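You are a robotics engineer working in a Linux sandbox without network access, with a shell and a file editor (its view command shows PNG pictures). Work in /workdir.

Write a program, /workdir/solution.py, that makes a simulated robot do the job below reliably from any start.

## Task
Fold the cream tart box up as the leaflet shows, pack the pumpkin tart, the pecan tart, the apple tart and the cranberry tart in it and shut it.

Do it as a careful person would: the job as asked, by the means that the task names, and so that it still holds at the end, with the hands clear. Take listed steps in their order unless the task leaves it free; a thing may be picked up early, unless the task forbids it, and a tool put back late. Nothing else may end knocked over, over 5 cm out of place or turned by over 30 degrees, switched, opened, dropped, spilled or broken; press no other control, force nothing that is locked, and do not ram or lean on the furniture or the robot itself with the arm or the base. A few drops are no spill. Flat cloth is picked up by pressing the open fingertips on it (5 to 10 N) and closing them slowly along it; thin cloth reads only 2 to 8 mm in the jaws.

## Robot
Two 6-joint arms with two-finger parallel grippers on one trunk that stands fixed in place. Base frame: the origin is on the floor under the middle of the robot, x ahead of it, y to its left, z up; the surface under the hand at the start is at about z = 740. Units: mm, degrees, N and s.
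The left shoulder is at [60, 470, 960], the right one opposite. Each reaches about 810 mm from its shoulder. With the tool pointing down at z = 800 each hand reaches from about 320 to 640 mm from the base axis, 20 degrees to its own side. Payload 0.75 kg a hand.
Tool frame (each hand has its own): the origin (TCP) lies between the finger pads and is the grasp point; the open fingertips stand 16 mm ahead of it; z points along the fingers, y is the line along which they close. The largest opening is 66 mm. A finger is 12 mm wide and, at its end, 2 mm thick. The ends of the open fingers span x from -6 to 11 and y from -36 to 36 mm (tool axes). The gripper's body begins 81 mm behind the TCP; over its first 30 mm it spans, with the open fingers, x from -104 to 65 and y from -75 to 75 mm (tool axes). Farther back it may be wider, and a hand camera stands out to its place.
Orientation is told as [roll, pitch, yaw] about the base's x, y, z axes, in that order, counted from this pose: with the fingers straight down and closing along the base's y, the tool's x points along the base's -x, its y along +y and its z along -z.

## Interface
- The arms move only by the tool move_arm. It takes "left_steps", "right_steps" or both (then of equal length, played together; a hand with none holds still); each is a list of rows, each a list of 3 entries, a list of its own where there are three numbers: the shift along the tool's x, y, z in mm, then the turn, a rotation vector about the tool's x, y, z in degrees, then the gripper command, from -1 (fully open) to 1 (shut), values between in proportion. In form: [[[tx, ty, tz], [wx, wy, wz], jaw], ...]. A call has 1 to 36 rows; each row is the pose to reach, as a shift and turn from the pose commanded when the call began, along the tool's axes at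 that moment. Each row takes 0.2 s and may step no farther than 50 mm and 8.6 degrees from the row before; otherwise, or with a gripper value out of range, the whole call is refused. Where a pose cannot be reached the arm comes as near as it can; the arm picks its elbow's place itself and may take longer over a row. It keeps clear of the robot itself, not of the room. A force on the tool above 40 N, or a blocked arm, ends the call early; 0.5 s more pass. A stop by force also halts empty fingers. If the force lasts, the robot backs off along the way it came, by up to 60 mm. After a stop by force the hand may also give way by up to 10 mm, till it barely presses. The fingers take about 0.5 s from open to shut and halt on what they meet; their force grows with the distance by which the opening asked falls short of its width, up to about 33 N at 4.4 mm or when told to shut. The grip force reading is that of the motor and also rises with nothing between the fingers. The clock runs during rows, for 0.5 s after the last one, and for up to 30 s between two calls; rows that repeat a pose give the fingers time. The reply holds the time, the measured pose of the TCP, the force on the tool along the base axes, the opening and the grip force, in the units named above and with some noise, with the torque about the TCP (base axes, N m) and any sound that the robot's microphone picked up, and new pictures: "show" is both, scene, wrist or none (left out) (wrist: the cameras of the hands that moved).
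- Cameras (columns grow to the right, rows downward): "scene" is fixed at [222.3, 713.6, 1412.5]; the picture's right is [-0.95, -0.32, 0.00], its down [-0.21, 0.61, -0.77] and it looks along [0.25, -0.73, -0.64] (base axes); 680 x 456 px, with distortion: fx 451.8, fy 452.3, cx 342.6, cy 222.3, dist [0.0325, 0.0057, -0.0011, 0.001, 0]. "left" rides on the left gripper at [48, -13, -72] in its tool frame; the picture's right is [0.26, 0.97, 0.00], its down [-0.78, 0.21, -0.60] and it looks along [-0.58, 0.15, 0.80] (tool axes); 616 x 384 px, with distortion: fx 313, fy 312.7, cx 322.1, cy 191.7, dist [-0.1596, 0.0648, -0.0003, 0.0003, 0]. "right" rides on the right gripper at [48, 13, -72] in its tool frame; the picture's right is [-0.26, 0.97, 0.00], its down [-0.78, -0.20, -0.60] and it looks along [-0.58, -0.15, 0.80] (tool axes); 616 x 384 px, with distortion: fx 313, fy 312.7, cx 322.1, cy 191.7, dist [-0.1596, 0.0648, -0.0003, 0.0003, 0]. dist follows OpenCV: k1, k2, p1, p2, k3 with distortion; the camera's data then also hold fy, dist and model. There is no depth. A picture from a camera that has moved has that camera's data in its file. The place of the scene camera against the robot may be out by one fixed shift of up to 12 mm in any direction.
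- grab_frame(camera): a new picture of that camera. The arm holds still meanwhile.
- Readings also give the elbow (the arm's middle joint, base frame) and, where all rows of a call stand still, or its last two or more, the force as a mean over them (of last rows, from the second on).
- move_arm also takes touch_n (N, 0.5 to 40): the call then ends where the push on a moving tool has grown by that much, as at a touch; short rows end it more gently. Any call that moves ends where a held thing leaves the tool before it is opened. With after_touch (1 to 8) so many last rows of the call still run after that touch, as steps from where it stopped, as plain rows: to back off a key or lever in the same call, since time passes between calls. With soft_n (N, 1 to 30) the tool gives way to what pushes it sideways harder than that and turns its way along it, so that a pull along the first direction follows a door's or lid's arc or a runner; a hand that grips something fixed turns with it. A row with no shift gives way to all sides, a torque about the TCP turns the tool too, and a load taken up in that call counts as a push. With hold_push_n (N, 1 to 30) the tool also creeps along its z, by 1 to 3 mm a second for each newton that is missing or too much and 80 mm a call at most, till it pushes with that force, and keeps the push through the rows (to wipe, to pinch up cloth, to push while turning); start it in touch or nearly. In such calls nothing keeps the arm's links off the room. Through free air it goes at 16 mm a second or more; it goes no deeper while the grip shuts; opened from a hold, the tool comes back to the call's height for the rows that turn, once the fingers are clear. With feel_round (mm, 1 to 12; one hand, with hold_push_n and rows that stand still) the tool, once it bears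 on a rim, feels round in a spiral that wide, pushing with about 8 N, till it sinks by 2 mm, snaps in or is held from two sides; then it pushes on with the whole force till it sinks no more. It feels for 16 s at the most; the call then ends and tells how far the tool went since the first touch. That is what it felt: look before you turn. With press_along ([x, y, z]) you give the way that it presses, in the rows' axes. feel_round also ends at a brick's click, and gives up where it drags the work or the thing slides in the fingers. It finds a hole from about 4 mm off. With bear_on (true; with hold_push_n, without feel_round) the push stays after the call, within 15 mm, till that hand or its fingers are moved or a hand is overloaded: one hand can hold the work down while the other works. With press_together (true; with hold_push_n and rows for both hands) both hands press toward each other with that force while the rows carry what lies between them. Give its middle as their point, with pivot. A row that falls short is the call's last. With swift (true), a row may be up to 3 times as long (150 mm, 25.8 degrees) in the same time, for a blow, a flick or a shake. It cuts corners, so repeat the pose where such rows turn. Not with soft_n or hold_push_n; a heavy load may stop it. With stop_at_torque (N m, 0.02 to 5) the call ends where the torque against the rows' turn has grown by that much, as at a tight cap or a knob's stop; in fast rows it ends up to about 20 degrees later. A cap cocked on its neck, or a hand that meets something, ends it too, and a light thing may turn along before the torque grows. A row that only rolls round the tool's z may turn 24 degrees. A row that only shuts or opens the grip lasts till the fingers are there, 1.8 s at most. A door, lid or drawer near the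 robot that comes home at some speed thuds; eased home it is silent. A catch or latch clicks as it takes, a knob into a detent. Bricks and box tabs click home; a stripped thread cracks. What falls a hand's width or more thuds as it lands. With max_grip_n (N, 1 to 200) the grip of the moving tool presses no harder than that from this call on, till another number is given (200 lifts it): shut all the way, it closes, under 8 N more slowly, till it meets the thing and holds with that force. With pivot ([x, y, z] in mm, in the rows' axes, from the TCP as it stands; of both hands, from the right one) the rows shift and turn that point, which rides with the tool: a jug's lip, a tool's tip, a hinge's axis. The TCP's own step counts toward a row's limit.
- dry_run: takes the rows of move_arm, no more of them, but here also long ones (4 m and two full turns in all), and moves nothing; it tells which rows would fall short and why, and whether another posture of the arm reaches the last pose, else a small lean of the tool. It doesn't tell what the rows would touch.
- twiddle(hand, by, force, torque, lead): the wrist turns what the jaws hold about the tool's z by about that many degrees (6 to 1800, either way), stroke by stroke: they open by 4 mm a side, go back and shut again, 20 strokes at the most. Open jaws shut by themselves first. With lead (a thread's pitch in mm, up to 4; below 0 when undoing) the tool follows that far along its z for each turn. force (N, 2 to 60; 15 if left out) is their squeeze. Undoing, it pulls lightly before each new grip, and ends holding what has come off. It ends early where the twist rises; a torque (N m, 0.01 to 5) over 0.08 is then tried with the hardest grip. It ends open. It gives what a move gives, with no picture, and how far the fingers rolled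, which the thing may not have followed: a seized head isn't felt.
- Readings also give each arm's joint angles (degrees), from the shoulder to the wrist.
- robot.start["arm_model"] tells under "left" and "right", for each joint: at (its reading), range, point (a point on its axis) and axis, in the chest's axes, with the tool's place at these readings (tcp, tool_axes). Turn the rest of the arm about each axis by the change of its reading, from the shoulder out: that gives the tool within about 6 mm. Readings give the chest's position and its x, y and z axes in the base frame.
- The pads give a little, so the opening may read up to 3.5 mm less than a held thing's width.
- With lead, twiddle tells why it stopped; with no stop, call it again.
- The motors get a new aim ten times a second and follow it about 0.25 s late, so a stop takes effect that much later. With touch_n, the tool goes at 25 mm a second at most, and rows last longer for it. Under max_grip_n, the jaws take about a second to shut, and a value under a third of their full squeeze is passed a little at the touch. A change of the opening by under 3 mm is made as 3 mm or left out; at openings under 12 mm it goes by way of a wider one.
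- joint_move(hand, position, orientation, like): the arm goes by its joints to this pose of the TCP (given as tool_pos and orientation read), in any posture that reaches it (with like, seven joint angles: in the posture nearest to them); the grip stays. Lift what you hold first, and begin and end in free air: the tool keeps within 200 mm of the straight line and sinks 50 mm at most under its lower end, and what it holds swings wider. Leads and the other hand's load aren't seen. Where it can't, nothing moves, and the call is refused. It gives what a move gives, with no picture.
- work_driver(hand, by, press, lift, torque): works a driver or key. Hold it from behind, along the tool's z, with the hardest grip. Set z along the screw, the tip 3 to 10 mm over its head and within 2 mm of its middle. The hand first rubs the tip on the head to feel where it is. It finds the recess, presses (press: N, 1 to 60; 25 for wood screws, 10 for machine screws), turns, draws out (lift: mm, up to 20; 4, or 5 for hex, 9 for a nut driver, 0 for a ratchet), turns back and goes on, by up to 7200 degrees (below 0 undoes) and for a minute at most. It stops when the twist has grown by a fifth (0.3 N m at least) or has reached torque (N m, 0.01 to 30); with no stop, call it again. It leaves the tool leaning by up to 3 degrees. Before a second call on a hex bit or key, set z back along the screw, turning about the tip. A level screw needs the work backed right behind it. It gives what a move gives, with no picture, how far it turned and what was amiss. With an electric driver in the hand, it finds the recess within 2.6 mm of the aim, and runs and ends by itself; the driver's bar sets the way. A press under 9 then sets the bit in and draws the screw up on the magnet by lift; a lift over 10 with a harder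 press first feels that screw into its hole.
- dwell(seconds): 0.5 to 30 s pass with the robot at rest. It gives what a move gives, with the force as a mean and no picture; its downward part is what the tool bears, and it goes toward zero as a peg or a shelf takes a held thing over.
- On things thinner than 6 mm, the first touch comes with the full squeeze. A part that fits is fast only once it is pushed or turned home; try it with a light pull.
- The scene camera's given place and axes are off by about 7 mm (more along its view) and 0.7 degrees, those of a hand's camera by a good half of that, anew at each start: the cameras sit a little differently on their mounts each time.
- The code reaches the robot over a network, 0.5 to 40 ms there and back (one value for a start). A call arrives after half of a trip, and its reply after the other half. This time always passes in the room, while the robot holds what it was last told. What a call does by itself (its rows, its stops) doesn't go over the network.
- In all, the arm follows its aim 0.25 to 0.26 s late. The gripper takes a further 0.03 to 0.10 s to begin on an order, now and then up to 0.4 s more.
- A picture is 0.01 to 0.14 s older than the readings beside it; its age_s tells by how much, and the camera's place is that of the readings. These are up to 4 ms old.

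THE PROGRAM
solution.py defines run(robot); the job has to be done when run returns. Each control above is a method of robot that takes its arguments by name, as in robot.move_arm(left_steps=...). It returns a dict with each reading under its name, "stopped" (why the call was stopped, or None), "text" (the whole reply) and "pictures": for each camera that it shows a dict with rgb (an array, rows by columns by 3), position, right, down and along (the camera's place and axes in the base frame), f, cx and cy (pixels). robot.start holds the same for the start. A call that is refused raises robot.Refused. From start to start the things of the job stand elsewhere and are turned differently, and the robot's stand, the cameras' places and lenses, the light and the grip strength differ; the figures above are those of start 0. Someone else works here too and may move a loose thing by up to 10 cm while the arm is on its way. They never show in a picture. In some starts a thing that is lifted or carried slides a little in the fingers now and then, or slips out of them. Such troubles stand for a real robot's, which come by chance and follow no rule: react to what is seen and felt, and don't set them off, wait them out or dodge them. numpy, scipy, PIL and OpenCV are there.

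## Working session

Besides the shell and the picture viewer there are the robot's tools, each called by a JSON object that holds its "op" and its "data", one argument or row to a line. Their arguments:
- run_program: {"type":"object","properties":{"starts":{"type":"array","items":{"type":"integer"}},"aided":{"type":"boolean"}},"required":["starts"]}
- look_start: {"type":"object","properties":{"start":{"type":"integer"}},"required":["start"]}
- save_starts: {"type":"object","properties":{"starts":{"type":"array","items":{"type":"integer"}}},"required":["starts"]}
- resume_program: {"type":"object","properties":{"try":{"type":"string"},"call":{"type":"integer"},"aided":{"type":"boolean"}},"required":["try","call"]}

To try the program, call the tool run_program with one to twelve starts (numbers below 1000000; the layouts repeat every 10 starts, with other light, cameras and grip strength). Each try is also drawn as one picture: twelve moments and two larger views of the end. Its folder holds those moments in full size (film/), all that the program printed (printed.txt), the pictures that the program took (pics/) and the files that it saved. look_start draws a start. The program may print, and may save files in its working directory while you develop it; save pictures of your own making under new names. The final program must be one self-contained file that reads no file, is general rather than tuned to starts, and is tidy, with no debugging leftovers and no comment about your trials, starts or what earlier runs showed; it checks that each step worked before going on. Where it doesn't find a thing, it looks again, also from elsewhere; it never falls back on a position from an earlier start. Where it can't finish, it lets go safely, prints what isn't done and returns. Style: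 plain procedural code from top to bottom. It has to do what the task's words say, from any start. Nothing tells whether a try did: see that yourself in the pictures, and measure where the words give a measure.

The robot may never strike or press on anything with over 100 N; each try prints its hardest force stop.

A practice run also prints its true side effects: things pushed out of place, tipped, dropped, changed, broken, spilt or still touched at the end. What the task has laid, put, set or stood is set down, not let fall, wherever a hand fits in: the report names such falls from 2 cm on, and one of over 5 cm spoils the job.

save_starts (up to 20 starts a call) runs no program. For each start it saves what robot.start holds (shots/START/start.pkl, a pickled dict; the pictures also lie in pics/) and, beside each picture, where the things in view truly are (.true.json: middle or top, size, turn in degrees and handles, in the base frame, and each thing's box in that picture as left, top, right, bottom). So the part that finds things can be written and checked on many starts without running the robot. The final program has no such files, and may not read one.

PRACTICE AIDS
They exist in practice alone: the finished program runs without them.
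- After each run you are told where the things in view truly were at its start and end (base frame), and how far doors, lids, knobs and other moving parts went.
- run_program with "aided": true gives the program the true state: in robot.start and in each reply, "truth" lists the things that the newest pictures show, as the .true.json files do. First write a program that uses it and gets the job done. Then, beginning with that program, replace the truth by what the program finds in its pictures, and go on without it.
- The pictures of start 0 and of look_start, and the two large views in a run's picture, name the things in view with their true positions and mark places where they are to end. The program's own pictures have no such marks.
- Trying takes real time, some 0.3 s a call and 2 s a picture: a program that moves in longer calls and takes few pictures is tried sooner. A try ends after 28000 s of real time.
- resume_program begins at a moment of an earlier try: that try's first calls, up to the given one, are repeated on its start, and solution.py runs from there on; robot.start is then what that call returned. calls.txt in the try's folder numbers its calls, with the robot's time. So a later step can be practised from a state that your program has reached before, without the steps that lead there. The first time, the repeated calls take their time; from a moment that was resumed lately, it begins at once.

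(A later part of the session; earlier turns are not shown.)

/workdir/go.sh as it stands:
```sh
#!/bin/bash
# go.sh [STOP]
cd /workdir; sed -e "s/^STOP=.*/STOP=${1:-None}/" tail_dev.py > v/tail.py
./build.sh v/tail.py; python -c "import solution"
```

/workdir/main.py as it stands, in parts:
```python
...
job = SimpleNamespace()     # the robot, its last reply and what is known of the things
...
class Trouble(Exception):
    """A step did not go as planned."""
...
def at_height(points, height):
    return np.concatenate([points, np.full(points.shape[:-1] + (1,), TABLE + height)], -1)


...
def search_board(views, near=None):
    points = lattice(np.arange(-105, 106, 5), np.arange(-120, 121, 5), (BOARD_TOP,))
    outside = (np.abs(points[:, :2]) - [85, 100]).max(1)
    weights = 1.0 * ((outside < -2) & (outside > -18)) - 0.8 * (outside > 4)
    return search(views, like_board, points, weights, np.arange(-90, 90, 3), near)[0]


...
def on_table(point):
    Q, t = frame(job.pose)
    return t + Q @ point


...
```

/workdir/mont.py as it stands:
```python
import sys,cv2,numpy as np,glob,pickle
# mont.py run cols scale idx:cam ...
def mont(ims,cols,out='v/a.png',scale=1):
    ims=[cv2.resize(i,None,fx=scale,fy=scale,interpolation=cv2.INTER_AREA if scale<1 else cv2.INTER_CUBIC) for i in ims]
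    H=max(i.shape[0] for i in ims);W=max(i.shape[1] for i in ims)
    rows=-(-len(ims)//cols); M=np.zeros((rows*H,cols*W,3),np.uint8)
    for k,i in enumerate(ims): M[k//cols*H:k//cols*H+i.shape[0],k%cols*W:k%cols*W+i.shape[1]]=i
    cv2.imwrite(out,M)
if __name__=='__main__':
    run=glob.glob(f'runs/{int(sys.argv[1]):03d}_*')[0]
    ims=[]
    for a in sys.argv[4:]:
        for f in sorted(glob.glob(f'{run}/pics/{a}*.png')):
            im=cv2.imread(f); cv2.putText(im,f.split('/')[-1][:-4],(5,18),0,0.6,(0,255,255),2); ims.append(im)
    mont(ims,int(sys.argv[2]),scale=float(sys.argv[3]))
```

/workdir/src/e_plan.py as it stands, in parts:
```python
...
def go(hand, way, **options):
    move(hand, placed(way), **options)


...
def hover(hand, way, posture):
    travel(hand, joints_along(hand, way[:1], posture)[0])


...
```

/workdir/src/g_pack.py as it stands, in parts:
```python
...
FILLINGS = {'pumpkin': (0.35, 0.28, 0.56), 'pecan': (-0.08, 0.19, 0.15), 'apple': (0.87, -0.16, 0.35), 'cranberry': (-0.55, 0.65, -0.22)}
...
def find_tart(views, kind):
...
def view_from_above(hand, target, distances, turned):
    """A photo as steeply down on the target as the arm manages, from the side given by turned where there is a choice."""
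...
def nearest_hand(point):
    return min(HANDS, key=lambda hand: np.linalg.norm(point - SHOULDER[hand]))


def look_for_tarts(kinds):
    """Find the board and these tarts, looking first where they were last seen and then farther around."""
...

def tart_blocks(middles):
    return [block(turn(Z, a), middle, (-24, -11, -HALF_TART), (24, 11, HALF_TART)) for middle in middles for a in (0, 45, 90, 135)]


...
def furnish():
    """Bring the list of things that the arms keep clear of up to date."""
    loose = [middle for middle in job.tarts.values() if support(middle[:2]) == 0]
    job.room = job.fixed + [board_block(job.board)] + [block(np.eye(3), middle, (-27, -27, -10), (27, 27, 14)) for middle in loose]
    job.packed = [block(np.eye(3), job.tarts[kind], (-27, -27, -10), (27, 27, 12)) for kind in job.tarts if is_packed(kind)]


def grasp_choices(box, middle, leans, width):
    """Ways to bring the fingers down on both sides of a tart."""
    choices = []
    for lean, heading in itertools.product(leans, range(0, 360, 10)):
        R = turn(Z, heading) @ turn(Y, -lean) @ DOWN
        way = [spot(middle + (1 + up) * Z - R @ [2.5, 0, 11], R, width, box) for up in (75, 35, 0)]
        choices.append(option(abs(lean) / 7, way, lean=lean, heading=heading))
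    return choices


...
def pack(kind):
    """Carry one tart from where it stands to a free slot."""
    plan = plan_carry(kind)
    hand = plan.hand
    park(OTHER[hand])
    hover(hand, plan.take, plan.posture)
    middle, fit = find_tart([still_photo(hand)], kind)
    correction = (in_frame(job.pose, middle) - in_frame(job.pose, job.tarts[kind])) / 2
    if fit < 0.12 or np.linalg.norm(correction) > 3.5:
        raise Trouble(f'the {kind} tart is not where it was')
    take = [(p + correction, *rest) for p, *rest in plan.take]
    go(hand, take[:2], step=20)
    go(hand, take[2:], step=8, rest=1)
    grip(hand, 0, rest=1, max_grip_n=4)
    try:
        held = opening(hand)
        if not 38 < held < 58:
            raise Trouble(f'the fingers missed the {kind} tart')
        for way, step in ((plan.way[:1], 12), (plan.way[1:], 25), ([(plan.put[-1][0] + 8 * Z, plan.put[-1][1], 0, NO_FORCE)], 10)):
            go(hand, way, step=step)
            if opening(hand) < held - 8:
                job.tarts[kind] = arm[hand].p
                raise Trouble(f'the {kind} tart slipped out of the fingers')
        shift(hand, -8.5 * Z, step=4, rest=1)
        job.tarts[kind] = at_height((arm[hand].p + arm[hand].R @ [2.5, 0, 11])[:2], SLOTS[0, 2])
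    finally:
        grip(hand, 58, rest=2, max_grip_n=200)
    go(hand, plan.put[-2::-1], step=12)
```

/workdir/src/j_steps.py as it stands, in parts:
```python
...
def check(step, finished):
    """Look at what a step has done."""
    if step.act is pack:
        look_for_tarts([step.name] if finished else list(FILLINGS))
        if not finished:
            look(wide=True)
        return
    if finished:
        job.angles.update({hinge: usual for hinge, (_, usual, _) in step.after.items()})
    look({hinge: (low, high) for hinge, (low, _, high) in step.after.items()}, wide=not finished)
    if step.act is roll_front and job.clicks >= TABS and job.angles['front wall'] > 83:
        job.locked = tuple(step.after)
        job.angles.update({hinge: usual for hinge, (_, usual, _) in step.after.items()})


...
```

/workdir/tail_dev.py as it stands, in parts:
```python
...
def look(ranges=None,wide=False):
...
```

```bash
cd /workdir && cat src/c_see.py; cat m.py tail_dev.py
```

```text
# ---------------------------------------------------------------- pictures

FINGER_OUTLINES = {
    'left': ([(0, 110), (222, 92), (224, 135), (96, 384), (0, 384)], [(414, 180), (434, 148), (616, 262), (616, 384), (450, 384)]),
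    'right': ([(0, 272), (222, 147), (243, 176), (200, 384), (0, 384)], [(420, 95), (616, 113), (616, 384), (545, 384), (420, 135)])}


def make_view(camera, picture):
    """A picture with what is needed to compare it with the model. The jaws are open in all of them."""
    U, _, V = np.linalg.svd(np.column_stack([picture['right'], picture['down'], picture['along']]))
    view = SimpleNamespace(camera=camera, lens=picture, rgb=picture['rgb'].astype(np.float32), slip=np.zeros(6),
                           place=np.array(picture['position'], float), axes=U @ V)
    view.tone = cv2.GaussianBlur(view.rgb[..., 1], (0, 0), 0.7)
    fingers = np.zeros(view.tone.shape, np.uint8)
    for outline in FINGER_OUTLINES.get(camera, ()):
        cv2.fillPoly(fingers, [np.array(outline)], 1)
    view.free = cv2.dilate(fingers, np.ones((17, 17))) == 0
    balls = [arm_balls(hand, joints(hand), opening(hand)) for hand in HANDS if hand != camera]
    view.balls = [np.concatenate(part) for part in zip(*balls)]
    if camera in HANDS:
        view.read = read_joints(camera)
        p, R = forward(camera, view.read)
        view.place, view.axes = (view.place - p) @ R, R.T @ view.axes
    return view


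def photo(camera):
    return make_view(camera, job.robot.grab_frame(camera=camera)['pictures'][camera])


# One vector holds all that is fitted: the box's place, its hinges, and for each arm the joints'
# zero errors, the shoulder's shift and the camera's shift and turn on its mount.
HINGES = list(PANELS)[1:]
POSE, ANGLES = slice(0, 3), slice(3, 3 + len(HINGES))
FIXES = {hand: slice(ANGLES.stop + 15 * k, ANGLES.stop + 15 * (k + 1)) for k, hand in enumerate(HANDS)}


def state():
    pose = np.zeros(3) if job.pose is None else job.pose
    return np.r_[pose, [job.angles[name] for name in HINGES],
                 np.concatenate([np.r_[arm[hand].offset, arm[hand].shift, arm[hand].mount] for hand in HANDS])]


def adopt(x):
    job.pose, job.angles = x[POSE].copy(), dict(zip(HINGES, x[ANGLES]))


def camera_pose(view, x):
    place, axes, fix = view.place, view.axes, view.slip
    if view.camera in HANDS:
        offset, base, mount = np.split(x[FIXES[view.camera]], [6, 9])
        p, R = forward(view.camera, view.read + offset)
        place, axes, fix = p + base + R @ place, R @ axes, fix + mount
    return place + axes @ fix[:3], axes @ spin(fix[3:])


def project(view, camera, points):
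    """Pixels of these points; those behind or far beside the camera fall outside the picture."""
    local, lens = (points - camera[0]) @ camera[1], view.lens
    x, y = np.moveaxis(local[..., :2] / np.maximum(local[..., 2:], 1e-3), -1, 0)
    k1, k2, p1, p2, _ = lens['dist']
    r2 = np.minimum(x * x + y * y, 3)
    radial = 1 + k1 * r2 + k2 * r2 * r2
    return np.stack([lens['f'] * (x * radial + 2 * p1 * x * y + p2 * r2) + lens['cx'],
                     lens['fy'] * (y * radial + 2 * p2 * x * y + p1 * r2) + lens['cy']], -1)


def pick_pixels(image, pixels):
    """The image's values at these pixels, zero outside it."""
    flat = np.clip(pixels, -9, 9999).astype(np.float32).reshape(-1, 2)
    padded = np.concatenate([flat, np.zeros((1024 - len(flat) % 1024, 2), np.float32)]).reshape(-1, 1024, 2)
    values = cv2.remap(image.astype(np.float32, copy=False), padded, None, cv2.INTER_LINEAR)
    return values.reshape(-1, *image.shape[2:])[:len(flat)].reshape(pixels.shape[:-1] + image.shape[2:])


def in_sight(view, camera, points, blocks=()):
    """Whether the points are in the picture and not behind fingers, an arm or one of the blocks."""
    pixels, rays = project(view, camera, points), points - camera[0]
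    height, width = view.free.shape
    seen = (pick_pixels(view.free, pixels) > 0.99) & (np.abs(pixels - [width / 2, height / 2]) < [width / 2 - 4, height / 2 - 4]).all(-1)
    middles, radii = view.balls[0] - camera[0], view.balls[1]
    length2, along = (rays ** 2).sum(-1, keepdims=True), rays @ middles.T
    t = np.clip(along / length2, 0, 1)
    seen &= ((middles ** 2).sum(-1) - 2 * t * along + t * t * length2 > (radii + 6) ** 2).all(-1)
    for R, middle, half in [PLATFORM, *blocks]:
        start, rate = (camera[0] - middle) @ R, rays @ R + 1e-9
        near, far = (-half * np.sign(rate) - start) / rate, (half * np.sign(rate) - start) / rate
        seen &= np.maximum(near.max(-1), 0) > np.minimum(far.min(-1), 1)
    return seen


# ---------------------------------------------------------------- fitting the box's edges

def lay_edges():
    """Points along the cut edges and the creases of the flat blank."""
    rows = []

    def along(k, a, b, crease):
        length = np.linalg.norm(b - a)
        count = int((length - 4) / 4)
        for t in (np.arange(count) + 0.5) / max(count, 1):
            rows.append((k, crease, *(a + (b - a) * (2 + t * (length - 4)) / length), *((b - a) / length)))

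    for k, (name, panel) in enumerate(PANELS.items()):
        children = [p for p in PANELS.values() if p.parent == name]
        for a, b in zip(panel.outline, np.roll(panel.outline, -1, 0)):
            def on_hinge(p):
                return abs((a - p.hinge) @ p.outward) < 0.1 and abs((b - p.hinge) @ p.outward) < 0.1
            if not any(on_hinge(child) for child in children):
                along(k, a, b, on_hinge(panel))
    for x in (-45.5, 45.5):
        slot = np.array([(x - 18.5, -76.3, 0), (x - 18.5, -71.9, 0), (x + 18.5, -71.9, 0), (x + 18.5, -76.3, 0)])
        for a, b in zip(slot, np.roll(slot, -1, 0)):
            along(0, a, b, False)
    rows = np.array(rows)
    rows = rows[(rows[:, 3] > -186) | (np.abs(np.abs(rows[:, 2]) - 44) > 20)]
    return SimpleNamespace(panel=rows[:, 0].astype(int), crease=rows[:, 1] > 0, point=rows[:, 2:5], along=rows[:, 5:])


def lineage(name):
    return [name] + lineage(PANELS[name].parent) if name != 'floor' else []


EDGES = lay_edges()
PARENTS = np.array([list(PANELS).index(panel.parent or 'floor') for panel in PANELS.values()])
CARRIES = np.array([[hinge in lineage(name) for hinge in HINGES] for name in PANELS])


def table_depth(points):
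    return points @ job.edge[0] - job.edge[1]


def outline_in(view, x, without=()):
    """The edges that this view should show, each with its pixel and the way from the card across it."""
    camera, (Q, origin) = camera_pose(view, x), frame(x[POSE])
    R, t = (np.array(part) for part in zip(*folded(dict(zip(HINGES, x[ANGLES]))).values()))
    R, t, k = Q @ R, origin + t @ Q.T, EDGES.panel
    points, along = t[k] + np.einsum('nij,nj->ni', R[k], EDGES.point), np.einsum('nij,nj->ni', R[k], EDGES.along)
    normal, sight = R[k, :, 2], unit(camera[0] - points)
    out, facing = np.cross(along, normal), (normal * sight).sum(1)
    across = unit(np.cross(along, sight)) * np.sign(facing)[:, None]
    fine = np.abs(facing) > 0.15
    fine &= ~EDGES.crease | (facing * (R[PARENTS[k], :, 2] * sight).sum(1) < -0.03)
    fine &= ~CARRIES[k][:, [HINGES.index(name) for name in without]].any(1)
    points = points + CARD * np.where(EDGES.crease[:, None], across, normal * np.sign(facing)[:, None])
    fine &= in_sight(view, camera, points, job.packed)
    k, points, across, out, sight = k[fine], points[fine], across[fine], out[fine], sight[fine]
    hidden, backed = np.zeros((2, len(k)), bool)
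    for j, panel in enumerate(PANELS.values()):
        eye, rays = (camera[0] - t[j]) @ R[j], (points + 2 * across - camera[0]) @ R[j]
        reach = -eye[2] / (rays[:, 2] + 1e-9)
        hit = eye + rays * reach[:, None]
        inward = unit(np.cross(Z, np.roll(panel.outline, -1, 0) - panel.outline))
        depth = (hit @ inward.T - (panel.outline * inward).sum(1)).min(1)
        gap = (1 - reach) * np.linalg.norm(rays, axis=1)
        hidden |= (depth > -1.5) & (gap > 1) & (reach > 0) & (k != j)
        backed |= (depth > 0) & (gap <= 1) & (k != j)
    pixels = project(view, camera, points)
    crisp = ~backed | (~EDGES.crease[fine] & ((out * sight).sum(1) > 0.3))
    ground = points - sight * ((points[:, 2] - TABLE) / np.maximum(sight[:, 2], 0.05))[:, None]
    crisp &= (table_depth(ground) > 0) & (distance(ground, job.fixed) > 0)
    edges = dict(panel=k, points=points, pixels=pixels, crisp=crisp, way=unit(project(view, camera, points + 0.1 * across) - pixels))
    tangent = unit(project(view, camera, points + 0.1 * along[fine]) - pixels)
    edges['way'] = unit(edges['way'] - tangent * (edges['way'] * tangent).sum(1, keepdims=True))
    return SimpleNamespace(camera=camera, R=R, t=t, **{name: value[~hidden] for name, value in edges.items()})


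def seek_edges(view, edges, radius):
    """How far across each edge the picture steps from light to dark, and how clearly (0 to 1)."""
    s = np.arange(-radius - 1, radius + 1.01, 0.25)
    pixels = edges.pixels[:, None] + edges.way[:, None] * s[:, None]
    side = edges.way[:, None, ::-1] * [1.5, -1.5]
    tone = sum(pick_pixels(view.tone, pixels + k * side) for k in (-1, 0, 1))
    step = (tone[:, :-8] - tone[:, 8:]) / (tone.max(1, keepdims=True) + 30)
    step = np.where(edges.crisp[:, None], step, 2 * np.abs(step)) * (pick_pixels(view.free, pixels)[:, 4:-4] > 0.99)
    peak = np.zeros_like(step)
    peak[:, 1:-1] = step[:, 1:-1] * (step[:, 1:-1] >= step[:, :-2]) * (step[:, 1:-1] > step[:, 2:])
    best = (np.minimum(peak, 0.2 + 0.3 * peak) * (1 - 0.5 * (s[4:-4] / radius) ** 2)).argmax(1)
    return s[4:-4][best], np.clip((peak[np.arange(len(best)), best] - 0.05) / 0.12, 0, 1)


def pixel_rates(view, x, edges):
    """How the edges' pixels move with each entry of the state and with the view's own slip."""
    P, (place, axes) = edges.points, edges.camera

    def about(axis, point):
        return np.radians(np.cross(axis, P - point))

    moves = np.zeros((len(P), 3, len(x) + 6))
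    moves[:, :, :2] = np.eye(3)[:, :2]
    moves[:, :, 2] = about(Z, frame(x[POSE])[1])
    for j, name in enumerate(HINGES):
        R, t, panel = edges.R[j + 1], edges.t[j + 1], PANELS[name]
        moves[:, :, ANGLES.start + j] = about(R @ panel.axis, t + R @ panel.hinge) * CARRIES[edges.panel, j, None]
    moves[:, :, -6:-3] = -axes
    moves[:, :, -3:] = np.stack([-about(axis, place) for axis in axes.T], -1)
    if view.camera in HANDS:
        first, shoulder = FIXES[view.camera].start, SHOULDER[view.camera]
        joint_axes, elbow, wrist, _ = chain(view.camera, view.read + x[first:first + 6])
        for j, (axis, point) in enumerate(zip(joint_axes, (shoulder, shoulder, elbow, wrist, wrist, wrist))):
            moves[:, :, first + j] = -about(axis, point + x[first + 6:first + 9])
        moves[:, :, first + 6:first + 9] = -np.eye(3)
        moves[:, :, first + 9:first + 15] = moves[:, :, -6:]
    return np.stack([project(view, edges.camera, P + 0.1 * e) - edges.pixels for e in np.eye(3)], -1) * 10 @ moves


SLIP = np.array([0.5, 0.5, 0.5, 0.12, 0.12, 0.12])


def refine(views, x, prior, spread, radii, without=(), slip=SLIP):
    """Pull the model's edges onto those of the pictures; gives the state and how unsure each entry is."""
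    n, x = len(x), x.copy()
    weight = 1 / np.maximum(np.r_[spread, np.tile(slip, len(views))], 1e-4) ** 2
    for radius in radii:
        found = []
        for i, view in enumerate(views):
            edges = outline_in(view, x, without)
            offset, clear = seek_edges(view, edges, radius)
            rates = np.einsum('ni,nij->nj', edges.way, pixel_rates(view, x, edges))
            found.append((np.r_[:n, n + 6 * i:n + 6 * i + 6], rates, offset, clear * np.where(edges.crisp, 1, 0.5)))
        away, change = np.r_[x - prior, np.concatenate([view.slip for view in views])], np.zeros(len(weight))
        for scale in (radius, radius / 2, radius / 4, radius / 4):
            H, g = np.diag(weight), -weight * away
            for columns, rates, offset, clear in found:
                w = clear / (1 + ((offset - rates @ change[columns]) / scale) ** 2) ** 2 / 2
                H[np.ix_(columns, columns)] += (rates.T * w) @ rates
                g[columns] += (rates.T * w) @ offset
            change = np.linalg.solve(H, g)
        x += change[:n]
        for view, step in zip(views, change[n:].reshape(-1, 6)):
            view.slip = view.slip + step
    return x, np.sqrt(np.diag(np.linalg.inv(H))[:n])


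def agreement(view, x, without=(), radius=2):
    """For each panel: how many edge points the picture bears out, and how many it should show."""
    edges = outline_in(view, x, without)
    weight = np.where(edges.crisp, 1, 0.4)
    clear = seek_edges(view, edges, radius)[1]
    return np.array([np.bincount(edges.panel, w, len(PANELS)) for w in (clear * weight, weight)])


def merit(views, x, without=(), radius=2):
    return sum(agreement(view, x, without, radius).sum(1) @ [1, -0.4] for view in views)


def slide_outline(view, x, columns, spans, steps, without=()):
    """Try a grid of changes of three entries of the state; gives the few that suit the picture best."""
    edges = outline_in(view, x, without)
    rates = pixel_rates(view, x, edges)[edges.crisp][::2][:, :, columns]
    pixels, way = edges.pixels[edges.crisp][::2], edges.way[edges.crisp][::2]
    tone = cv2.GaussianBlur(np.log(view.tone + 10), (0, 0), 2)
    slope = np.dstack(np.gradient(tone)[::-1]) * view.free[..., None]
    slope /= np.maximum(np.linalg.norm(slope, axis=2, keepdims=True), 0.06)
    grid = np.array(list(itertools.product(*[np.arange(-a, a + 1e-6, b) for a, b in zip(spans, steps)])))
    slopes = pick_pixels(slope, pixels + np.einsum('nij,gj->gni', rates, grid))
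    score, best = (np.maximum(-(slopes * way).sum(-1), 0) ** 3).sum(1), []
    for _ in range(3):
        best.append(grid[score.argmax()])
        score[(np.abs(grid - best[-1]) <= 2.5 * np.array(steps)).all(1)] = -1
    return best
import sys,cv2,glob,numpy as np,dev
from mont import mont
# m.py run cols scale [call numbers | tags]
run=glob.glob(f'runs/{sys.argv[1]}*')[0]; cols=int(sys.argv[2]); scale=float(sys.argv[3]); rest=sys.argv[4:]; ims=[]
for d in dev.load(run):
    for c,p in (d['r'].get('pictures') or {}).items():
        if not rest or str(d['n']) in rest or d['tag'] in rest or any('-' in x and int(x.split('-')[0])<=d['n']<=int(x.split('-')[1]) for x in rest):
            im=np.ascontiguousarray(p['rgb'][...,::-1]); cv2.putText(im,f"{d['n']} {c} {d['tag']}",(5,22),0,.8,(0,255,255),2); ims.append(im)
mont(ims,cols,scale=scale); print(len(ims))

import sys, time, glob; sys.path.insert(0,'/workdir')
import dev
TRIES=2
STOP=None
OVERRIDE=True
TRACE=()
AB=lambda n:''.join(w[0] for w in n.split()).upper()
def true_state():
    T=job.robot.things; b=T.get('cream tart box')
    if not b: return None,{}
    p=np.array([*b['centre'][:2],b['yaw']],float); g0,g1=job.gauge
    p=np.r_[(turn(Z,g1[2]-g0[2])@((p-g0)*[1,1,0]))[:2]+g1[:2],p[2]+g1[2]-g0[2]]
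    return p,{n:T['cream tart box '+n]['now'] for n in HINGES if 'cream tart box '+n in T}
def compare(label):
    if not hasattr(job,'gauge'): return
    p,A=true_state()
    if p is None: print('  ',label,job.pose,' '.join(f'{AB(n)} {job.angles[n]:.0f}' for n in HINGES if abs(job.angles[n])>1.5)); return
    bad=[n for n in A if abs(A[n]-job.angles[n])>(4 if n not in ('wall top','inner wall') else 12)]
    print('  ',label,job.pose,'err',job.pose-p,' '.join(f"{AB(n)} {job.angles[n]:.0f}/{A.get(n,np.nan):.0f}"+'!'*(n in bad) for n in HINGES if n in bad or abs(job.angles[n]-job.shown.get(n,0))>2.5),'n',job.robot.n)
    job.shown=dict(job.angles)
    return p,A,bad
_look=look
def look(ranges=None,wide=False):
    tag=job.robot.tag; job.robot.tag='look'; job.asked=(ranges,wide); job.robot.mark('look'); failed=False
    try: views=_look(ranges,wide)
    except Trouble as e:
        if not OVERRIDE or not job.robot.things: raise
        print('   LOOK FAILED',e); views=[]; failed=True
    r=compare(f'look {len(views)}'); job.robot.tag=tag
    if OVERRIDE and r:
        p,A,bad=r
        if failed or np.abs(job.pose-p).max()>7: print('   OVERRIDE pose'); job.pose=p
        for n in bad:
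            if failed or abs(A[n]-job.angles[n])>10: print('   OVERRIDE',n); job.angles[n]=A[n]
    return views
_drag=drag
def drag(path): print('   drag',path[0],path[-1],'n',job.robot.n); _drag(path)
_carry=carry
def carry(path): print('   carry',path[0],path[-1],'n',job.robot.n); _carry(path)
_choose=choose
def choose(plan):
    c=_choose(plan); print('   hand',c.hand,'cost %.1f clear %.0f'%(c.cost,c.clear),'posture',c.posture,'n',job.robot.n); return c
_tarts=look_for_tarts
def look_for_tarts(kinds):
    tag=job.robot.tag; job.robot.tag='tarts'; job.asked=kinds; job.robot.mark('tarts')
    try: _tarts(kinds)
    finally:
        job.robot.tag=tag; T=job.robot.things
        print('   tarts',*[f"{k} {in_frame(job.pose,job.tarts[k])[:2]}"+(f" err {job.tarts[k]-T[k+' tart']['centre']}" if k+' tart' in T else '') for k in kinds if k in job.tarts],'n',job.robot.n)
_wait=wait
def wait(seconds):
    _wait(seconds)
    if seconds>=2 and job.robot.things: peek()
def peek(label='hold'):
    tag=job.robot.tag; job.robot.tag='peek'; job.robot.grab_frame(camera='scene'); job.robot.tag=tag; p,A=true_state()
    if p is not None: print('     ',label,p-job.pose,' '.join(f'{AB(n)} {A[n]:.0f}' for n in A if abs(A[n]-job.angles[n])>4),'n',job.robot.n)
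_go=go
def go(hand,way,**o):
    if job.robot.tag not in TRACE or hand==job.holder: return _go(hand,way,**o)
    for pt in way:
        _go(hand,[pt],**o); tag=job.robot.tag; job.robot.tag='peek'; job.robot.grab_frame(camera='scene'); job.robot.tag=tag; p,A=true_state()
        Q,t=frame(p if p is not None else job.pose); P,R=measured(hand); w=opening(hand)
        tips=sorted([((P+R@fingertip(w,s)-t)@Q)[1:] for s in (1,-1)],key=lambda v:v[0]); want=sorted([(pt[0]+pt[1]@fingertip(pt[2],s))[1:] for s in (1,-1)],key=lambda v:v[0])
        print('      tips',*[np.round(v).astype(int) for v in tips],'want',*[np.round(v).astype(int) for v in want],'F',np.round(job.reply[hand+'_force']@Q)[1:].astype(int),' '.join(f'{AB(n)} {A[n]:.0f}' for n in FRONT+SIDES+FRONT_EARS if n in A),job.robot.n)
_check=check
def check(step,finished):
    _check(step,finished); job.tries=getattr(job,'tries',0)+1
    if job.tries>=TRIES and not step.done(): raise Trouble('too many tries')
_lock=lock_front
def lock_front(hand):
    if job.robot.things: peek('rolled')
    c=job.clicks; r=_lock(hand); print('      clicks',job.clicks-c,'n',job.robot.n); return r
def trial(robot):
    if robot.start['time_s']>1:
        d,first=dev.find_mark(robot.start); job.angles=dict.fromkeys(PANELS,0.); steps=list_steps()[int(d['tag'][4:]):]
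        dev.restore(globals(),first); dev.restore(globals(),d); job.robot,job.reply=robot,robot.start
        robot.things={**d['things'],**robot.things}; robot.n=d['n']; robot.mark('surveyed')
    else:
        begin(robot); steps=list_steps(); survey([job.first_views['scene']]); job.shown={}
        b=robot.things.get('cream tart box'); job.gauge=(np.array([*b['centre'][:2],b['yaw']],float) if b else job.pose.copy(),job.pose.copy())
        look_for_tarts(list(FILLINGS)); allot_slots(); robot.mark('surveyed')
    try:
        while steps:
            k=21-len(steps)
            if (STOP is not None and k>=STOP) or job.reply['time_s']>2200: return
            job.tries=0; robot.tag=f's{k}'; robot.mark(f'step{k}'); print(k,steps[0].words,'n',robot.n,'t %.0f'%job.reply['time_s'])
            carry_out(steps); steps.pop(0)
    except (Trouble,robot.Refused) as e: print('GIVING UP',e); retreat()
    else: print('DONE')
    for h in HANDS: park(h)
run=dev.guarded(trial,globals())
```

```bash
cd /workdir && python m.py 078 3 0.8 792-825
```

```text
7
```

View /workdir/v/a.png

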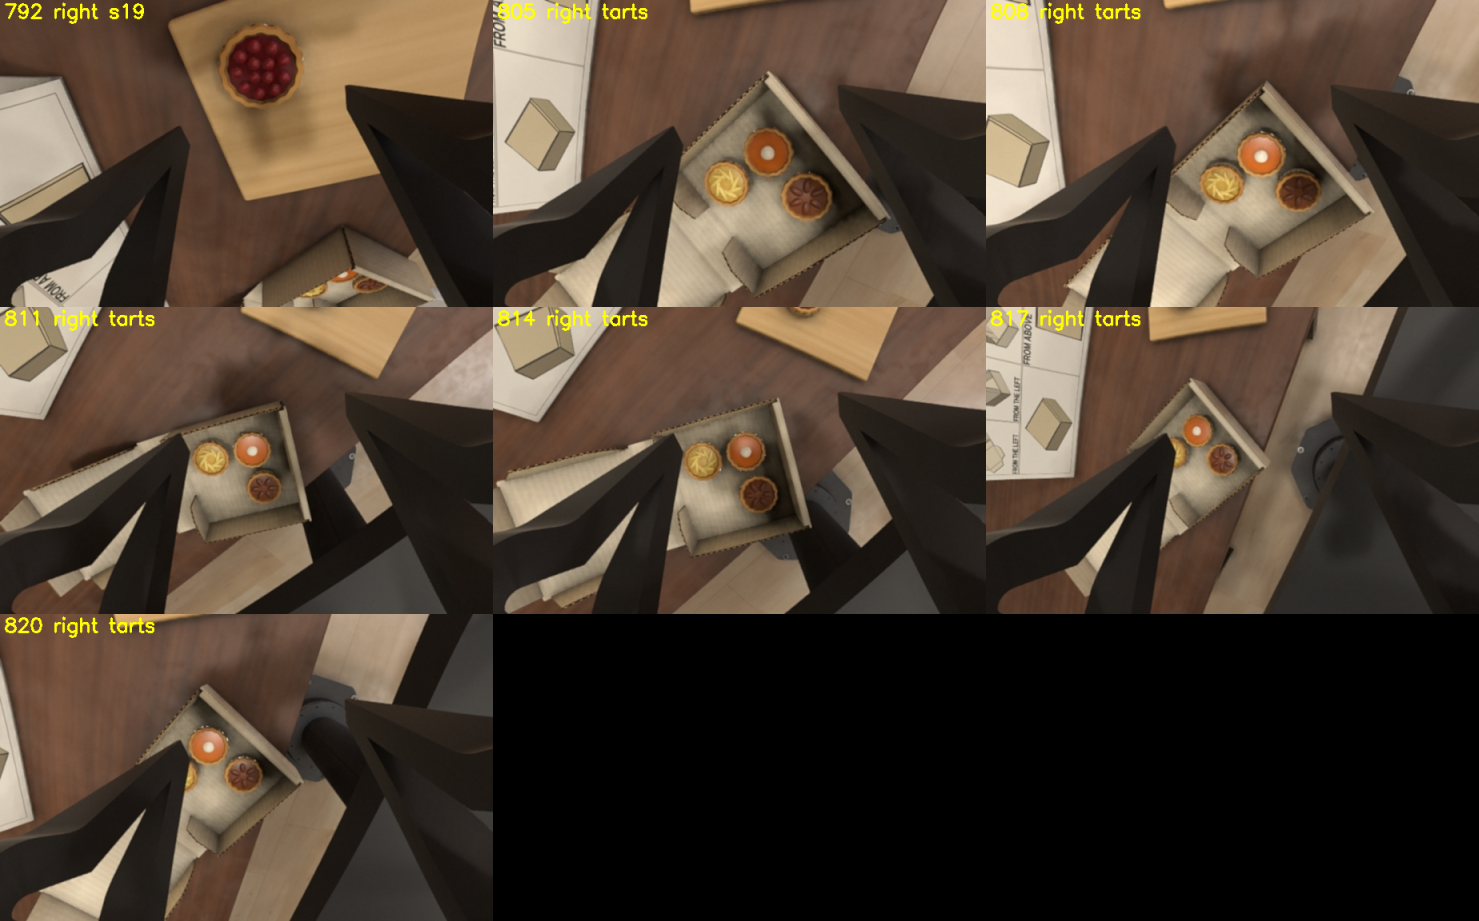

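```bash
cd /workdir && cat ed.py && cat > v/e1.py <<'EOF'
from ed import sub,cut
import re
s=open('src/g_pack.py').read()
a=s.index('def look_for_tarts'); b=s.index('def tart_blocks')
s=s[:a]+'''def look_for_tarts(kinds):
    """Find the board and these tarts, looking first where each was last seen and then farther around."""
    views = []
    for kind in kinds:
        board = at_height(job.board[:2], 22)
        last = job.tarts.get(kind, board)
        looks = [(last, 260), (board, 340), (on_table(0 * Z), 300), (last, 400)]
        middle, fit = find_tart(views, kind) if views else (None, 0)
        while fit < 0.4:
            if not looks:
                raise Trouble(f'the {kind} tart is not to be seen')
            target, far = looks.pop(0)
            for _ in range(2):
                views.append(view_from_above(nearest_hand(target), target, (far, far + 40), 180 + 100 * len(views)))
            board, fit = search_board(views, job.board)
            if fit > 0.35:
                job.board = board
            middle, fit = find_tart(views, kind)
        job.tarts[kind] = middle
    furnish()


'''+s[b:]
s=s.replace("for up in (75, 35, 0)]","for up in (75, 27, 0)]")
s=s.replace('''    hover(hand, plan.take, plan.posture)
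    middle, fit''','''    hover(hand, plan.take, plan.posture)
    go(hand, plan.take[:2], step=20)
    middle, fit''')
s=s.replace('''    take = [(p + correction, *rest) for p, *rest in plan.take]
    go(hand, take[:2], step=20)
    go(hand, take[2:], step=8, rest=1)
''','''    go(hand, [(p + correction, *rest) for p, *rest in plan.take[1:]], step=8, rest=1)
''')
open('src/g_pack.py','w').write(s)
s=open('src/j_steps.py').read()
s=s.replace('''        look_for_tarts([step.name] if finished else list(FILLINGS))
        if not finished:
            look(wide=True)
''','''        if not finished:
            look(wide=True)
        look_for_tarts([step.name] if finished else list(FILLINGS))
''')
open('src/j_steps.py','w').write(s)
EOF
PYTHONPATH=. python v/e1.py; sed -i 's/^TRIES=2/TRIES=3/' tail_dev.py; ./go.sh; cat src/e_plan.py; python c.py 078 792 800
```

```text
def sub(p,*pairs):
    p=p if '/' in p else '/workdir/src/'+p; s=open(p).read()
    for a,b in pairs:
        assert s.count(a)==1,(p,a,s.count(a)); s=s.replace(a,b)
    open(p,'w').write(s)
def cut(p,a,b,new):
    p=p if '/' in p else '/workdir/src/'+p; s=open(p).read(); i=s.index(a); j=s.index(b,i+1) if b else len(s); open(p,'w').write(s[:i]+new+s[j:])


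# ---------------------------------------------------------------- laying out a step in the box's frame

ENOUGH = 18.0               # room to spare beyond this counts no more
HOVER = 90.0                # height of the fingertips before and after a step


def shape(angles, changes=()):
    """The box with some hinges changed: where its panels are, and the blocks that they fill."""
    angles = {**angles, **dict(changes)}
    key = tuple(round(float(angles[name]), 1) for name in HINGES)
    if key not in job.cache:
        job.cache[key] = SimpleNamespace(angles=angles, places=folded(angles), blocks=dict(zip(PANELS, panel_blocks(angles))))
    return job.cache[key]


def hinge_frame(box, name):
    """A hinge's middle, the way out across it, its axis and the normal of the panel that bears it."""
    panel = PANELS[name]
    R, t = box.places[panel.parent]
    return t + R @ panel.hinge, R @ panel.outward, R @ panel.axis, R[:, 2]


def astride(hinge, out, along, flip):
    """Axes of a hand that closes across a hinge and leans outward and along it; finger flip is the outer one."""
    _, outward, axis, normal = hinge
    return turn(axis, -out) @ turn(outward, along) @ tool_axes(-normal, flip * outward)


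def standing(R, width, side, point):
    """The TCP's place when this fingertip stands on the point."""
    tips = finger_points(width, side)
    lowest = (tips[tips[:, 2] == 16] @ R[2]).min()
    return np.r_[(point - R @ fingertip(width, side))[:2], point[2] - lowest]


def touching(box, name, flat, R, width, side):
    """The TCP's place when this finger lies against a panel's outside, its tip over a point of the flat blank."""
    (Q, t), outline = box.places[name], PANELS[name].outline[:, :2]
    local = (finger_points(width, side) - fingertip(width, side)) @ R.T @ Q + [*flat, 0]
    over = ((local[:, :2] >= outline.min(0) - 0.5) & (local[:, :2] <= outline.max(0) + 0.5)).all(1)
    return t + Q @ [*flat, -CARD - local[over, 2].max(initial=0)] - R @ fingertip(width, side)


def spot(p, R, width, box, touches=(), force=NO_FORCE):
    """A waypoint, with the box as it is then and the panels that the fingers may touch."""
    return p, R, width, force, box, touches


def raised(point, height=HOVER):
    p, R, width, _, box, touches = point
    return spot(p + Z * max(0, height - (p + 16 * R[:, 2])[2]), R, width, box, touches)


def slack(way):
    """The same waypoints without a push."""
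    return [(p, R, width, NO_FORCE) for p, R, width, *_ in way]


def option(cost, way, **more):
    return SimpleNamespace(cost=cost, way=way, clear=None, **more)


def clearance(choice, things=()):
    """Room between the hand and the table and those parts of the box that it is not to touch."""
    if choice.clear is None:
        choice.clear = ENOUGH
        for p, R, width, _, box, touches in choice.way:
            body, fingers = HAND_POINTS @ R.T + p, finger_points(width)[::2] @ R.T + p
            apart = [b for name, b in box.blocks.items() if name not in touches and name != 'floor']
            choice.clear = min(choice.clear, body[:, 2].min(), distance(body, [*box.blocks.values(), *things]).min(),
                               3 * distance(fingers, [*apart, *things]).min())
            if choice.clear < 0:
                break
    return choice.clear


def placed(way, pose=None):
    Q, t = frame(job.pose if pose is None else pose)
    return [(t + Q @ p, Q @ R, width, Q @ force) for p, R, width, force, *_ in way]


def go(hand, way, **options):
    move(hand, placed(way), **options)


def reach_room(hand, choices, poses, room, stride=1):
    """For each place of the box and each choice: the room to the arm's limits and to the things around."""
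    keys = sorted({*range(0, len(choices[0].way), stride), 1, len(choices[0].way) - 2, len(choices[0].way) - 1})
    P, R, width = (np.array([[c.way[k][i] for k in keys] for c in choices]) for i in range(3))
    tips = P[:, :, None] + np.stack([16 * R[..., 2] + s * width[..., None] / 2 * R[..., 1] for s in (-1, 1)], 2)
    balls = np.concatenate([P[:, :, None] + HAND_BALLS[[0, 4, 7, 9, 10], :3] @ np.swapaxes(R, -1, -2), tips], 2)
    radii = np.r_[HAND_BALLS[[0, 4, 7, 9, 10], 3], 5, 5]
    rooms, postures = np.zeros((2, len(poses), len(choices)))
    for i, (Q, t) in enumerate(zip(*frame(poses))):
        q, free = inverse(hand, t + P @ Q.T, Q @ R)
        free = np.where(np.abs(np.diff(q, axis=2)).max((2, 3), initial=0) > 110, -99, free.min(2)) - [[0], [1]]
        free, postures[i] = np.minimum(free.max(0), ENOUGH), np.minimum(free, ENOUGH - np.array([[0], [1]])).argmax(0)
        points = t + balls[free > 0] @ Q.T
        near = (distance(points, room) - radii).min((1, 2)) - 5
        borne = np.where(points[:, :, -2:, 2] < TABLE + 7, table_depth(points[:, :, -2:]), 99).min((1, 2))
        free[free > 0] = np.minimum(free[free > 0], np.minimum(near, borne))
        rooms[i] = free
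    return rooms, postures.astype(int)


def swept(way):
    balls = [hand_balls(p, R, width) for p, R, width, *_ in way]
    return [np.concatenate(part) for part in zip(*balls)]


def hold_choices(spots, boxes):
    """Ways to press the shut fingers on the floor while the box goes through these shapes."""
    choices = []
    blocks = [b for box in boxes for name, b in box.blocks.items() if name != 'floor' and b[1][2] > 4]
    for (k, (x, y)), lean, roll in itertools.product(enumerate(spots), (12, 26, 40), (0, 90, 180, 270)):
        for heading in range(0, 360, 30):
            R = turn(Z, heading) @ turn(Y, lean) @ turn(Z, roll) @ DOWN
            down = spot(standing(R, 0, 0, np.array([x, y, 2 * CARD])), R, 0, boxes[0])
            choices.append(option(1.5 * k + lean / 15, [raised(down), down]))
    middles, radii = (np.array(part) for part in zip(*[hand_balls(*c.way[1][:3]) for c in choices]))
    for choice, gap in zip(choices, (distance(middles, blocks) - radii).min(1)):
        choice.clear = min(2 * gap, ENOUGH)
    return [c for c in choices if c.clear > 0]


HOLDING = ((slice(None), slice(-1, None)), (slice(0, 1), slice(None)), (slice(-1, None), slice(None)))


def task(work, helps=(), hands=HANDS, things=(), together=HOLDING):
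    """The choices for the working hand and for the one that helps, with the gaps between them.

    helps are choices or spots on the floor to hold; together pairs the parts of two ways that run at once.
    """
    work = [c for c in work if clearance(c, things) > 0]
    if not work:
        raise Trouble('the fingers have no room')
    boxes, gaps = list({id(point[4]): point[4] for point in work[0].way}.values()), 1e3
    if helps:
        helps = [c for c in (helps if hasattr(helps[0], 'way') else hold_choices(helps, boxes[::2] + boxes[-1:])) if clearance(c) > 0]
        if not helps:
            raise Trouble('the helping hand has no room')
        for mine, theirs in together:
            middles, radii = zip(*[swept(c.way[theirs]) for c in helps])
            gaps = np.minimum(gaps, [ball_gap((np.array(middles), radii[0]), swept(c.way[mine])) for c in work])
    return SimpleNamespace(work=work, helps=helps, gaps=gaps, boxes=boxes, hands=hands)


def standing_room(boxes, poses, room):
    """Room between the box and the things around it, and how far it is from hanging over the table's edge."""
    Q, t = frame(poses)
    points = np.vstack([t0 + np.linspace(panel.outline, np.roll(panel.outline, -1, 0), 4, endpoint=False).reshape(-1, 3) @ R.T
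                        for box in boxes for (R, t0), panel in zip(box.places.values(), PANELS.values())])
    _, kept = np.unique(np.round(points / 14), axis=0, return_index=True)
    return np.minimum(distance(t[:, None] + points[kept] @ np.swapaxes(Q, 1, 2), room).min(1), table_depth(t) - 65)


def rate(plan, poses, stride=1):
    """For each place of the box the score of each hand's choices: room to spare, less their cost."""
    scores = {}
    for hand in plan.hands:
        room, posture = reach_room(hand, plan.work, poses, job.room, stride)
        room = np.minimum(room, [c.clear for c in plan.work])
        score = np.where(room > 0, room - [c.cost for c in plan.work], -99)[..., None]
        help_posture = None
        if plan.helps:
            live = (room > 0).any(1)
            helped, help_posture = np.zeros((2, len(poses), len(plan.helps)), int)
            if live.any():
                helped[live], help_posture[live] = reach_room(OTHER[hand], plan.helps, poses[live], job.room, stride)
            helped = np.minimum(helped, [c.clear for c in plan.helps]).astype(np.float32)
            pair = np.minimum(helped[:, None], (plan.gaps - 2).astype(np.float32))
            extra = np.where(pair > 0, (pair - ENOUGH) / 2 - np.float32([c.cost for c in plan.helps]), -99)
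            score = score + (extra if stride == 1 else extra.max(2, keepdims=True))
        scores[hand] = (score, posture, help_posture)
    return scores


def joints_along(hand, way, posture):
    return inverse(hand, *(np.array(part) for part in list(zip(*placed(way)))[:2]))[0][posture]


def choose(plan):
    """The hand, its way and the helping hand's way that suit the box's present place best."""
    ranked = []
    for hand, (score, posture, help_posture) in rate(plan, job.pose[None]).items():
        for k in np.argsort(-score[0], axis=None)[:60]:
            i, j = np.unravel_index(k, score[0].shape)
            if score[0, i, j] > -40:
                ranked.append((score[0, i, j], hand, i, j, posture[0, i], plan.helps and help_posture[0, j]))
    for _, hand, i, j, posture, help_posture in sorted(ranked, key=lambda r: -r[0]):
        work, other = plan.work[i], OTHER[hand]
        chosen = SimpleNamespace(**vars(work), hand=hand, posture=posture, help=None, help_posture=help_posture)
        if not plan.helps:
            return chosen
        chosen.help = plan.helps[j].way
        mine = arm_balls(hand, joints_along(hand, work.way, posture), 0)
        theirs = arm_balls(other, joints_along(other, chosen.help, help_posture)[-1], 0)
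        if min(ball_gap((mine[0][:, -5:], mine[1][-5:]), theirs).min(), ball_gap(mine, (theirs[0][-5:], theirs[1][-5:])).min()) > 10:
            return chosen
    raise Trouble('no hand reaches')


def hover(hand, way, posture):
    travel(hand, joints_along(hand, way[:1], posture)[0])


def get_ready(chosen):
    """Bring the working hand over its start and have the other one hold the box down."""
    hand, other = chosen.hand, OTHER[chosen.hand]
    if chosen.help is None:
        park(other)
    hover(hand, chosen.way, chosen.posture)
    views = []
    if chosen.help:
        job.holder = hand
        hover(other, chosen.help, chosen.help_posture)
        job.holder = other
        views = glance(other)
        p, R, *_ = chosen.help[-1]
        go(other, [chosen.help[0], (p + 15 * Z, R, 0, NO_FORCE)], step=30)
        go(other, [(p + 2 * Z, R, 0, NO_FORCE), (p, R, 0, -25 * Z)], step=8, rest=1, newtons=7)
    glance(hand, views)
    grip(hand, chosen.way[0][2])


def lift_off(hand, height=HOVER, back=0.0):
    """Ease the push, draw the fingers back and raise them, leaning toward the shoulder if the arm is too short."""
    a = arm[hand]
    if a.force.any():
        move(hand, [(None, None, None, NO_FORCE)], newtons=13)
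    p = a.p - back * a.R[:, 2]
    up = max(0, TABLE + height - (p + 16 * a.R[:, 2])[2])
    tops = [p + up * (Z + k * unit((SHOULDER[hand] - p) * [1, 1, 0])) for k in (0, 0.2, 0.4, 0.7, 1)]
    top = next((top for top in tops if nearest_joints(hand, top, a.R, a.q)[1] > 0), tops[0])
    move(hand, [(p,), (top,)], step=30)


def let_go():
    if job.holder:
        lift_off(job.holder)
    job.holder = None
792 photo right ('374 -24 741', -29.0)
793 move_ r 3 p 523 -314 811 o -0 -5 105 F -0 1 2 w 66.0 
794 move_ r 6 p 524 -315 776 o -0 -4 104 F 0 0 1 w 66.0 
795 move_ r 2 p 522 -315 773 o -0 -4 105 F -0 0 1 w 0.0 
796 move_ r 3 p 522 -315 773 o -0 -4 105 F 0 -0 1 w 57.9 
797 move_ l 1 p 325 353 1018 o 2 -18 -32 F -1 -1 -0 w 65.6 
798 move_ l 1 p 325 353 1023 o 2 -18 -32 F 0 -0 -2 w 65.6 
799 move_ r 1 p 522 -315 773 o 0 -4 105 F 1 -0 0 w 57.9 
800 move_ r 1 p 521 -316 780 o 0 -4 105 F 1 0 -3 w 57.9 
```

{"op": "resume_program", "data": {
  "try": "077_start2",
  "call": 732,
  "aided": true
}}

```text
start 2: the program ran to its end; ended at 1681 s after 283 calls; force stops 0; side effects: none; picture: runs/079_start2/film.png
truly, at the start (base frame, mm): cream tart box middle [482.0, 13.0, 741.0], turned 14.0 degrees; pumpkin tart middle [403.0, -270.0, 762.0], turned -68.0 degrees; cream tart box inside top [482.0, 15.0, 743.0], turned 14.0 degrees; pecan tart middle [436.0, -350.0, 762.0], turned -28.0 degrees; apple tart middle [492.0, -234.0, 762.0], turned 12.0 degrees; cranberry tart middle [524.0, -313.0, 762.0], turned 52.0 degrees; serving board middle [464.0, -292.0, 746.0], turned -68.0 degrees; cream tart box left side middle [379.0, -14.0, 741.0], turned to -0.0 degrees (shut 90.0, open 0.0); cream tart box left back ear middle [352.0,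 90.0, 741.0], turned to 0.0 degrees (shut 90.0, open 0.0); cream tart box inner wall middle [523.0, -146.0, 741.0], turned to -0.0 degrees (shut 90.0, open 0.0); cream tart box left front ear middle [405.0, -118.0, 741.0], turned to -0.0 degrees (shut 90.0, open 0.0); cream tart box wall top middle [516.0, -119.0, 741.0], turned to -0.0 degrees (shut 90.0, open 0.0); cream tart box left lid wing middle [336.0, 195.0, 741.0], turned to 0.0 degrees (shut 90.0, open 0.0); cream tart box back wall middle [456.0, 117.0, 741.0], turned to -0.0 degrees (shut 90.0, open 0.0); cream tart box front wall middle [509.0, -91.0, 741.0], turned to -0.0 degrees (shut 90.0, open 0.0); cream tart box lid middle [430.0, 216.0, 741.0], turned to 0.0 degrees (shut 90.0, open 0.0)
truly, at the end (base frame, mm): cream tart box middle [289.0, -206.0, 741.0], turned -32.0 degrees; pumpkin tart middle [293.0, -260.0, 753.0], turned -66.0 degrees; cream tart box inside top [290.0, -205.0, 743.0], turned -32.0 degrees; pecan tart middle [238.0, -228.0, 753.0], turned -5.0 degrees; apple tart middle [330.0, -204.0, 753.0], turned 10.0 degrees; cranberry tart middle [268.0, -167.0, 753.0], turned 54.0 degrees; cream tart box wall top middle [247.0, -273.0, 793.0], turned to 89.6 degrees (shut 90.0, open 0.0); cream tart box right side middle [358.0, -250.0, 767.0], turned to 89.2 degrees (shut 90.0, open 0.0); cream tart box inner wall middle [249.0, -269.0, 767.0], turned to 89.6 degrees (shut 90.0, open 0.0); cream tart box front wall middle [245.0, -275.0, 767.0], turned to 89.4 degrees (shut 90.0, open 0.0); cream tart box right back ear middle [376.0, -168.0, 767.0], turned to 88.9 degrees (shut 90.0, open 0.0); serving board middle [473.0, -303.0, 746.0], turned -62.0 degrees; cream tart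 box left side middle [220.0, -162.0, 767.0], turned to 89.3 degrees (shut 90.0, open 0.0); cream tart box right lid wing middle [452.0, -98.0, 819.0], turned to 80.0 degrees (shut 90.0, open 0.0); cream tart box left back ear middle [286.0, -111.0, 767.0], turned to 88.1 degrees (shut 90.0, open 0.0); cream tart box back wall middle [346.0, -116.0, 747.0], turned to 12.0 degrees (shut 90.0, open 0.0)
truly, parts that move: cream tart box left side turns from 90 (shut) to 0 (open) degrees: -0 at the start, -0 to 89.3 on the way, 89.3 at the end; cream tart box left back ear turns from 90 (shut) to 0 (open) degrees: 0 at the start, 0 to 88.7 on the way, 88.1 at the end; cream tart box inner wall turns from 90 (shut) to 0 (open) degrees: -0 at the start, -0 to 89.7 on the way, 89.6 at the end; cream tart box left front ear turns from 90 (shut) to 0 (open) degrees: -0 at the start, -0 to 89.6 on the way, 89.6 at the end; cream tart box wall top turns from 90 (shut) to 0 (open) degrees: -0 at the start, -0 to 90.3 on the way, 89.6 at the end; cream tart box left lid wing turns from 90 (shut) to 0 (open) degrees: 0 at the start, 0 to 86.4 on the way, 86.4 at the end; cream tart box back wall turns from 90 (shut) to 0 (open) degrees: -0 at the start, -0 to 60 on the way, 12 at the end; cream tart box front wall turns from 90 (shut) to 0 (open) degrees: -0 at the start, -0 to 90.5 on the way, 89.4 at the end
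```

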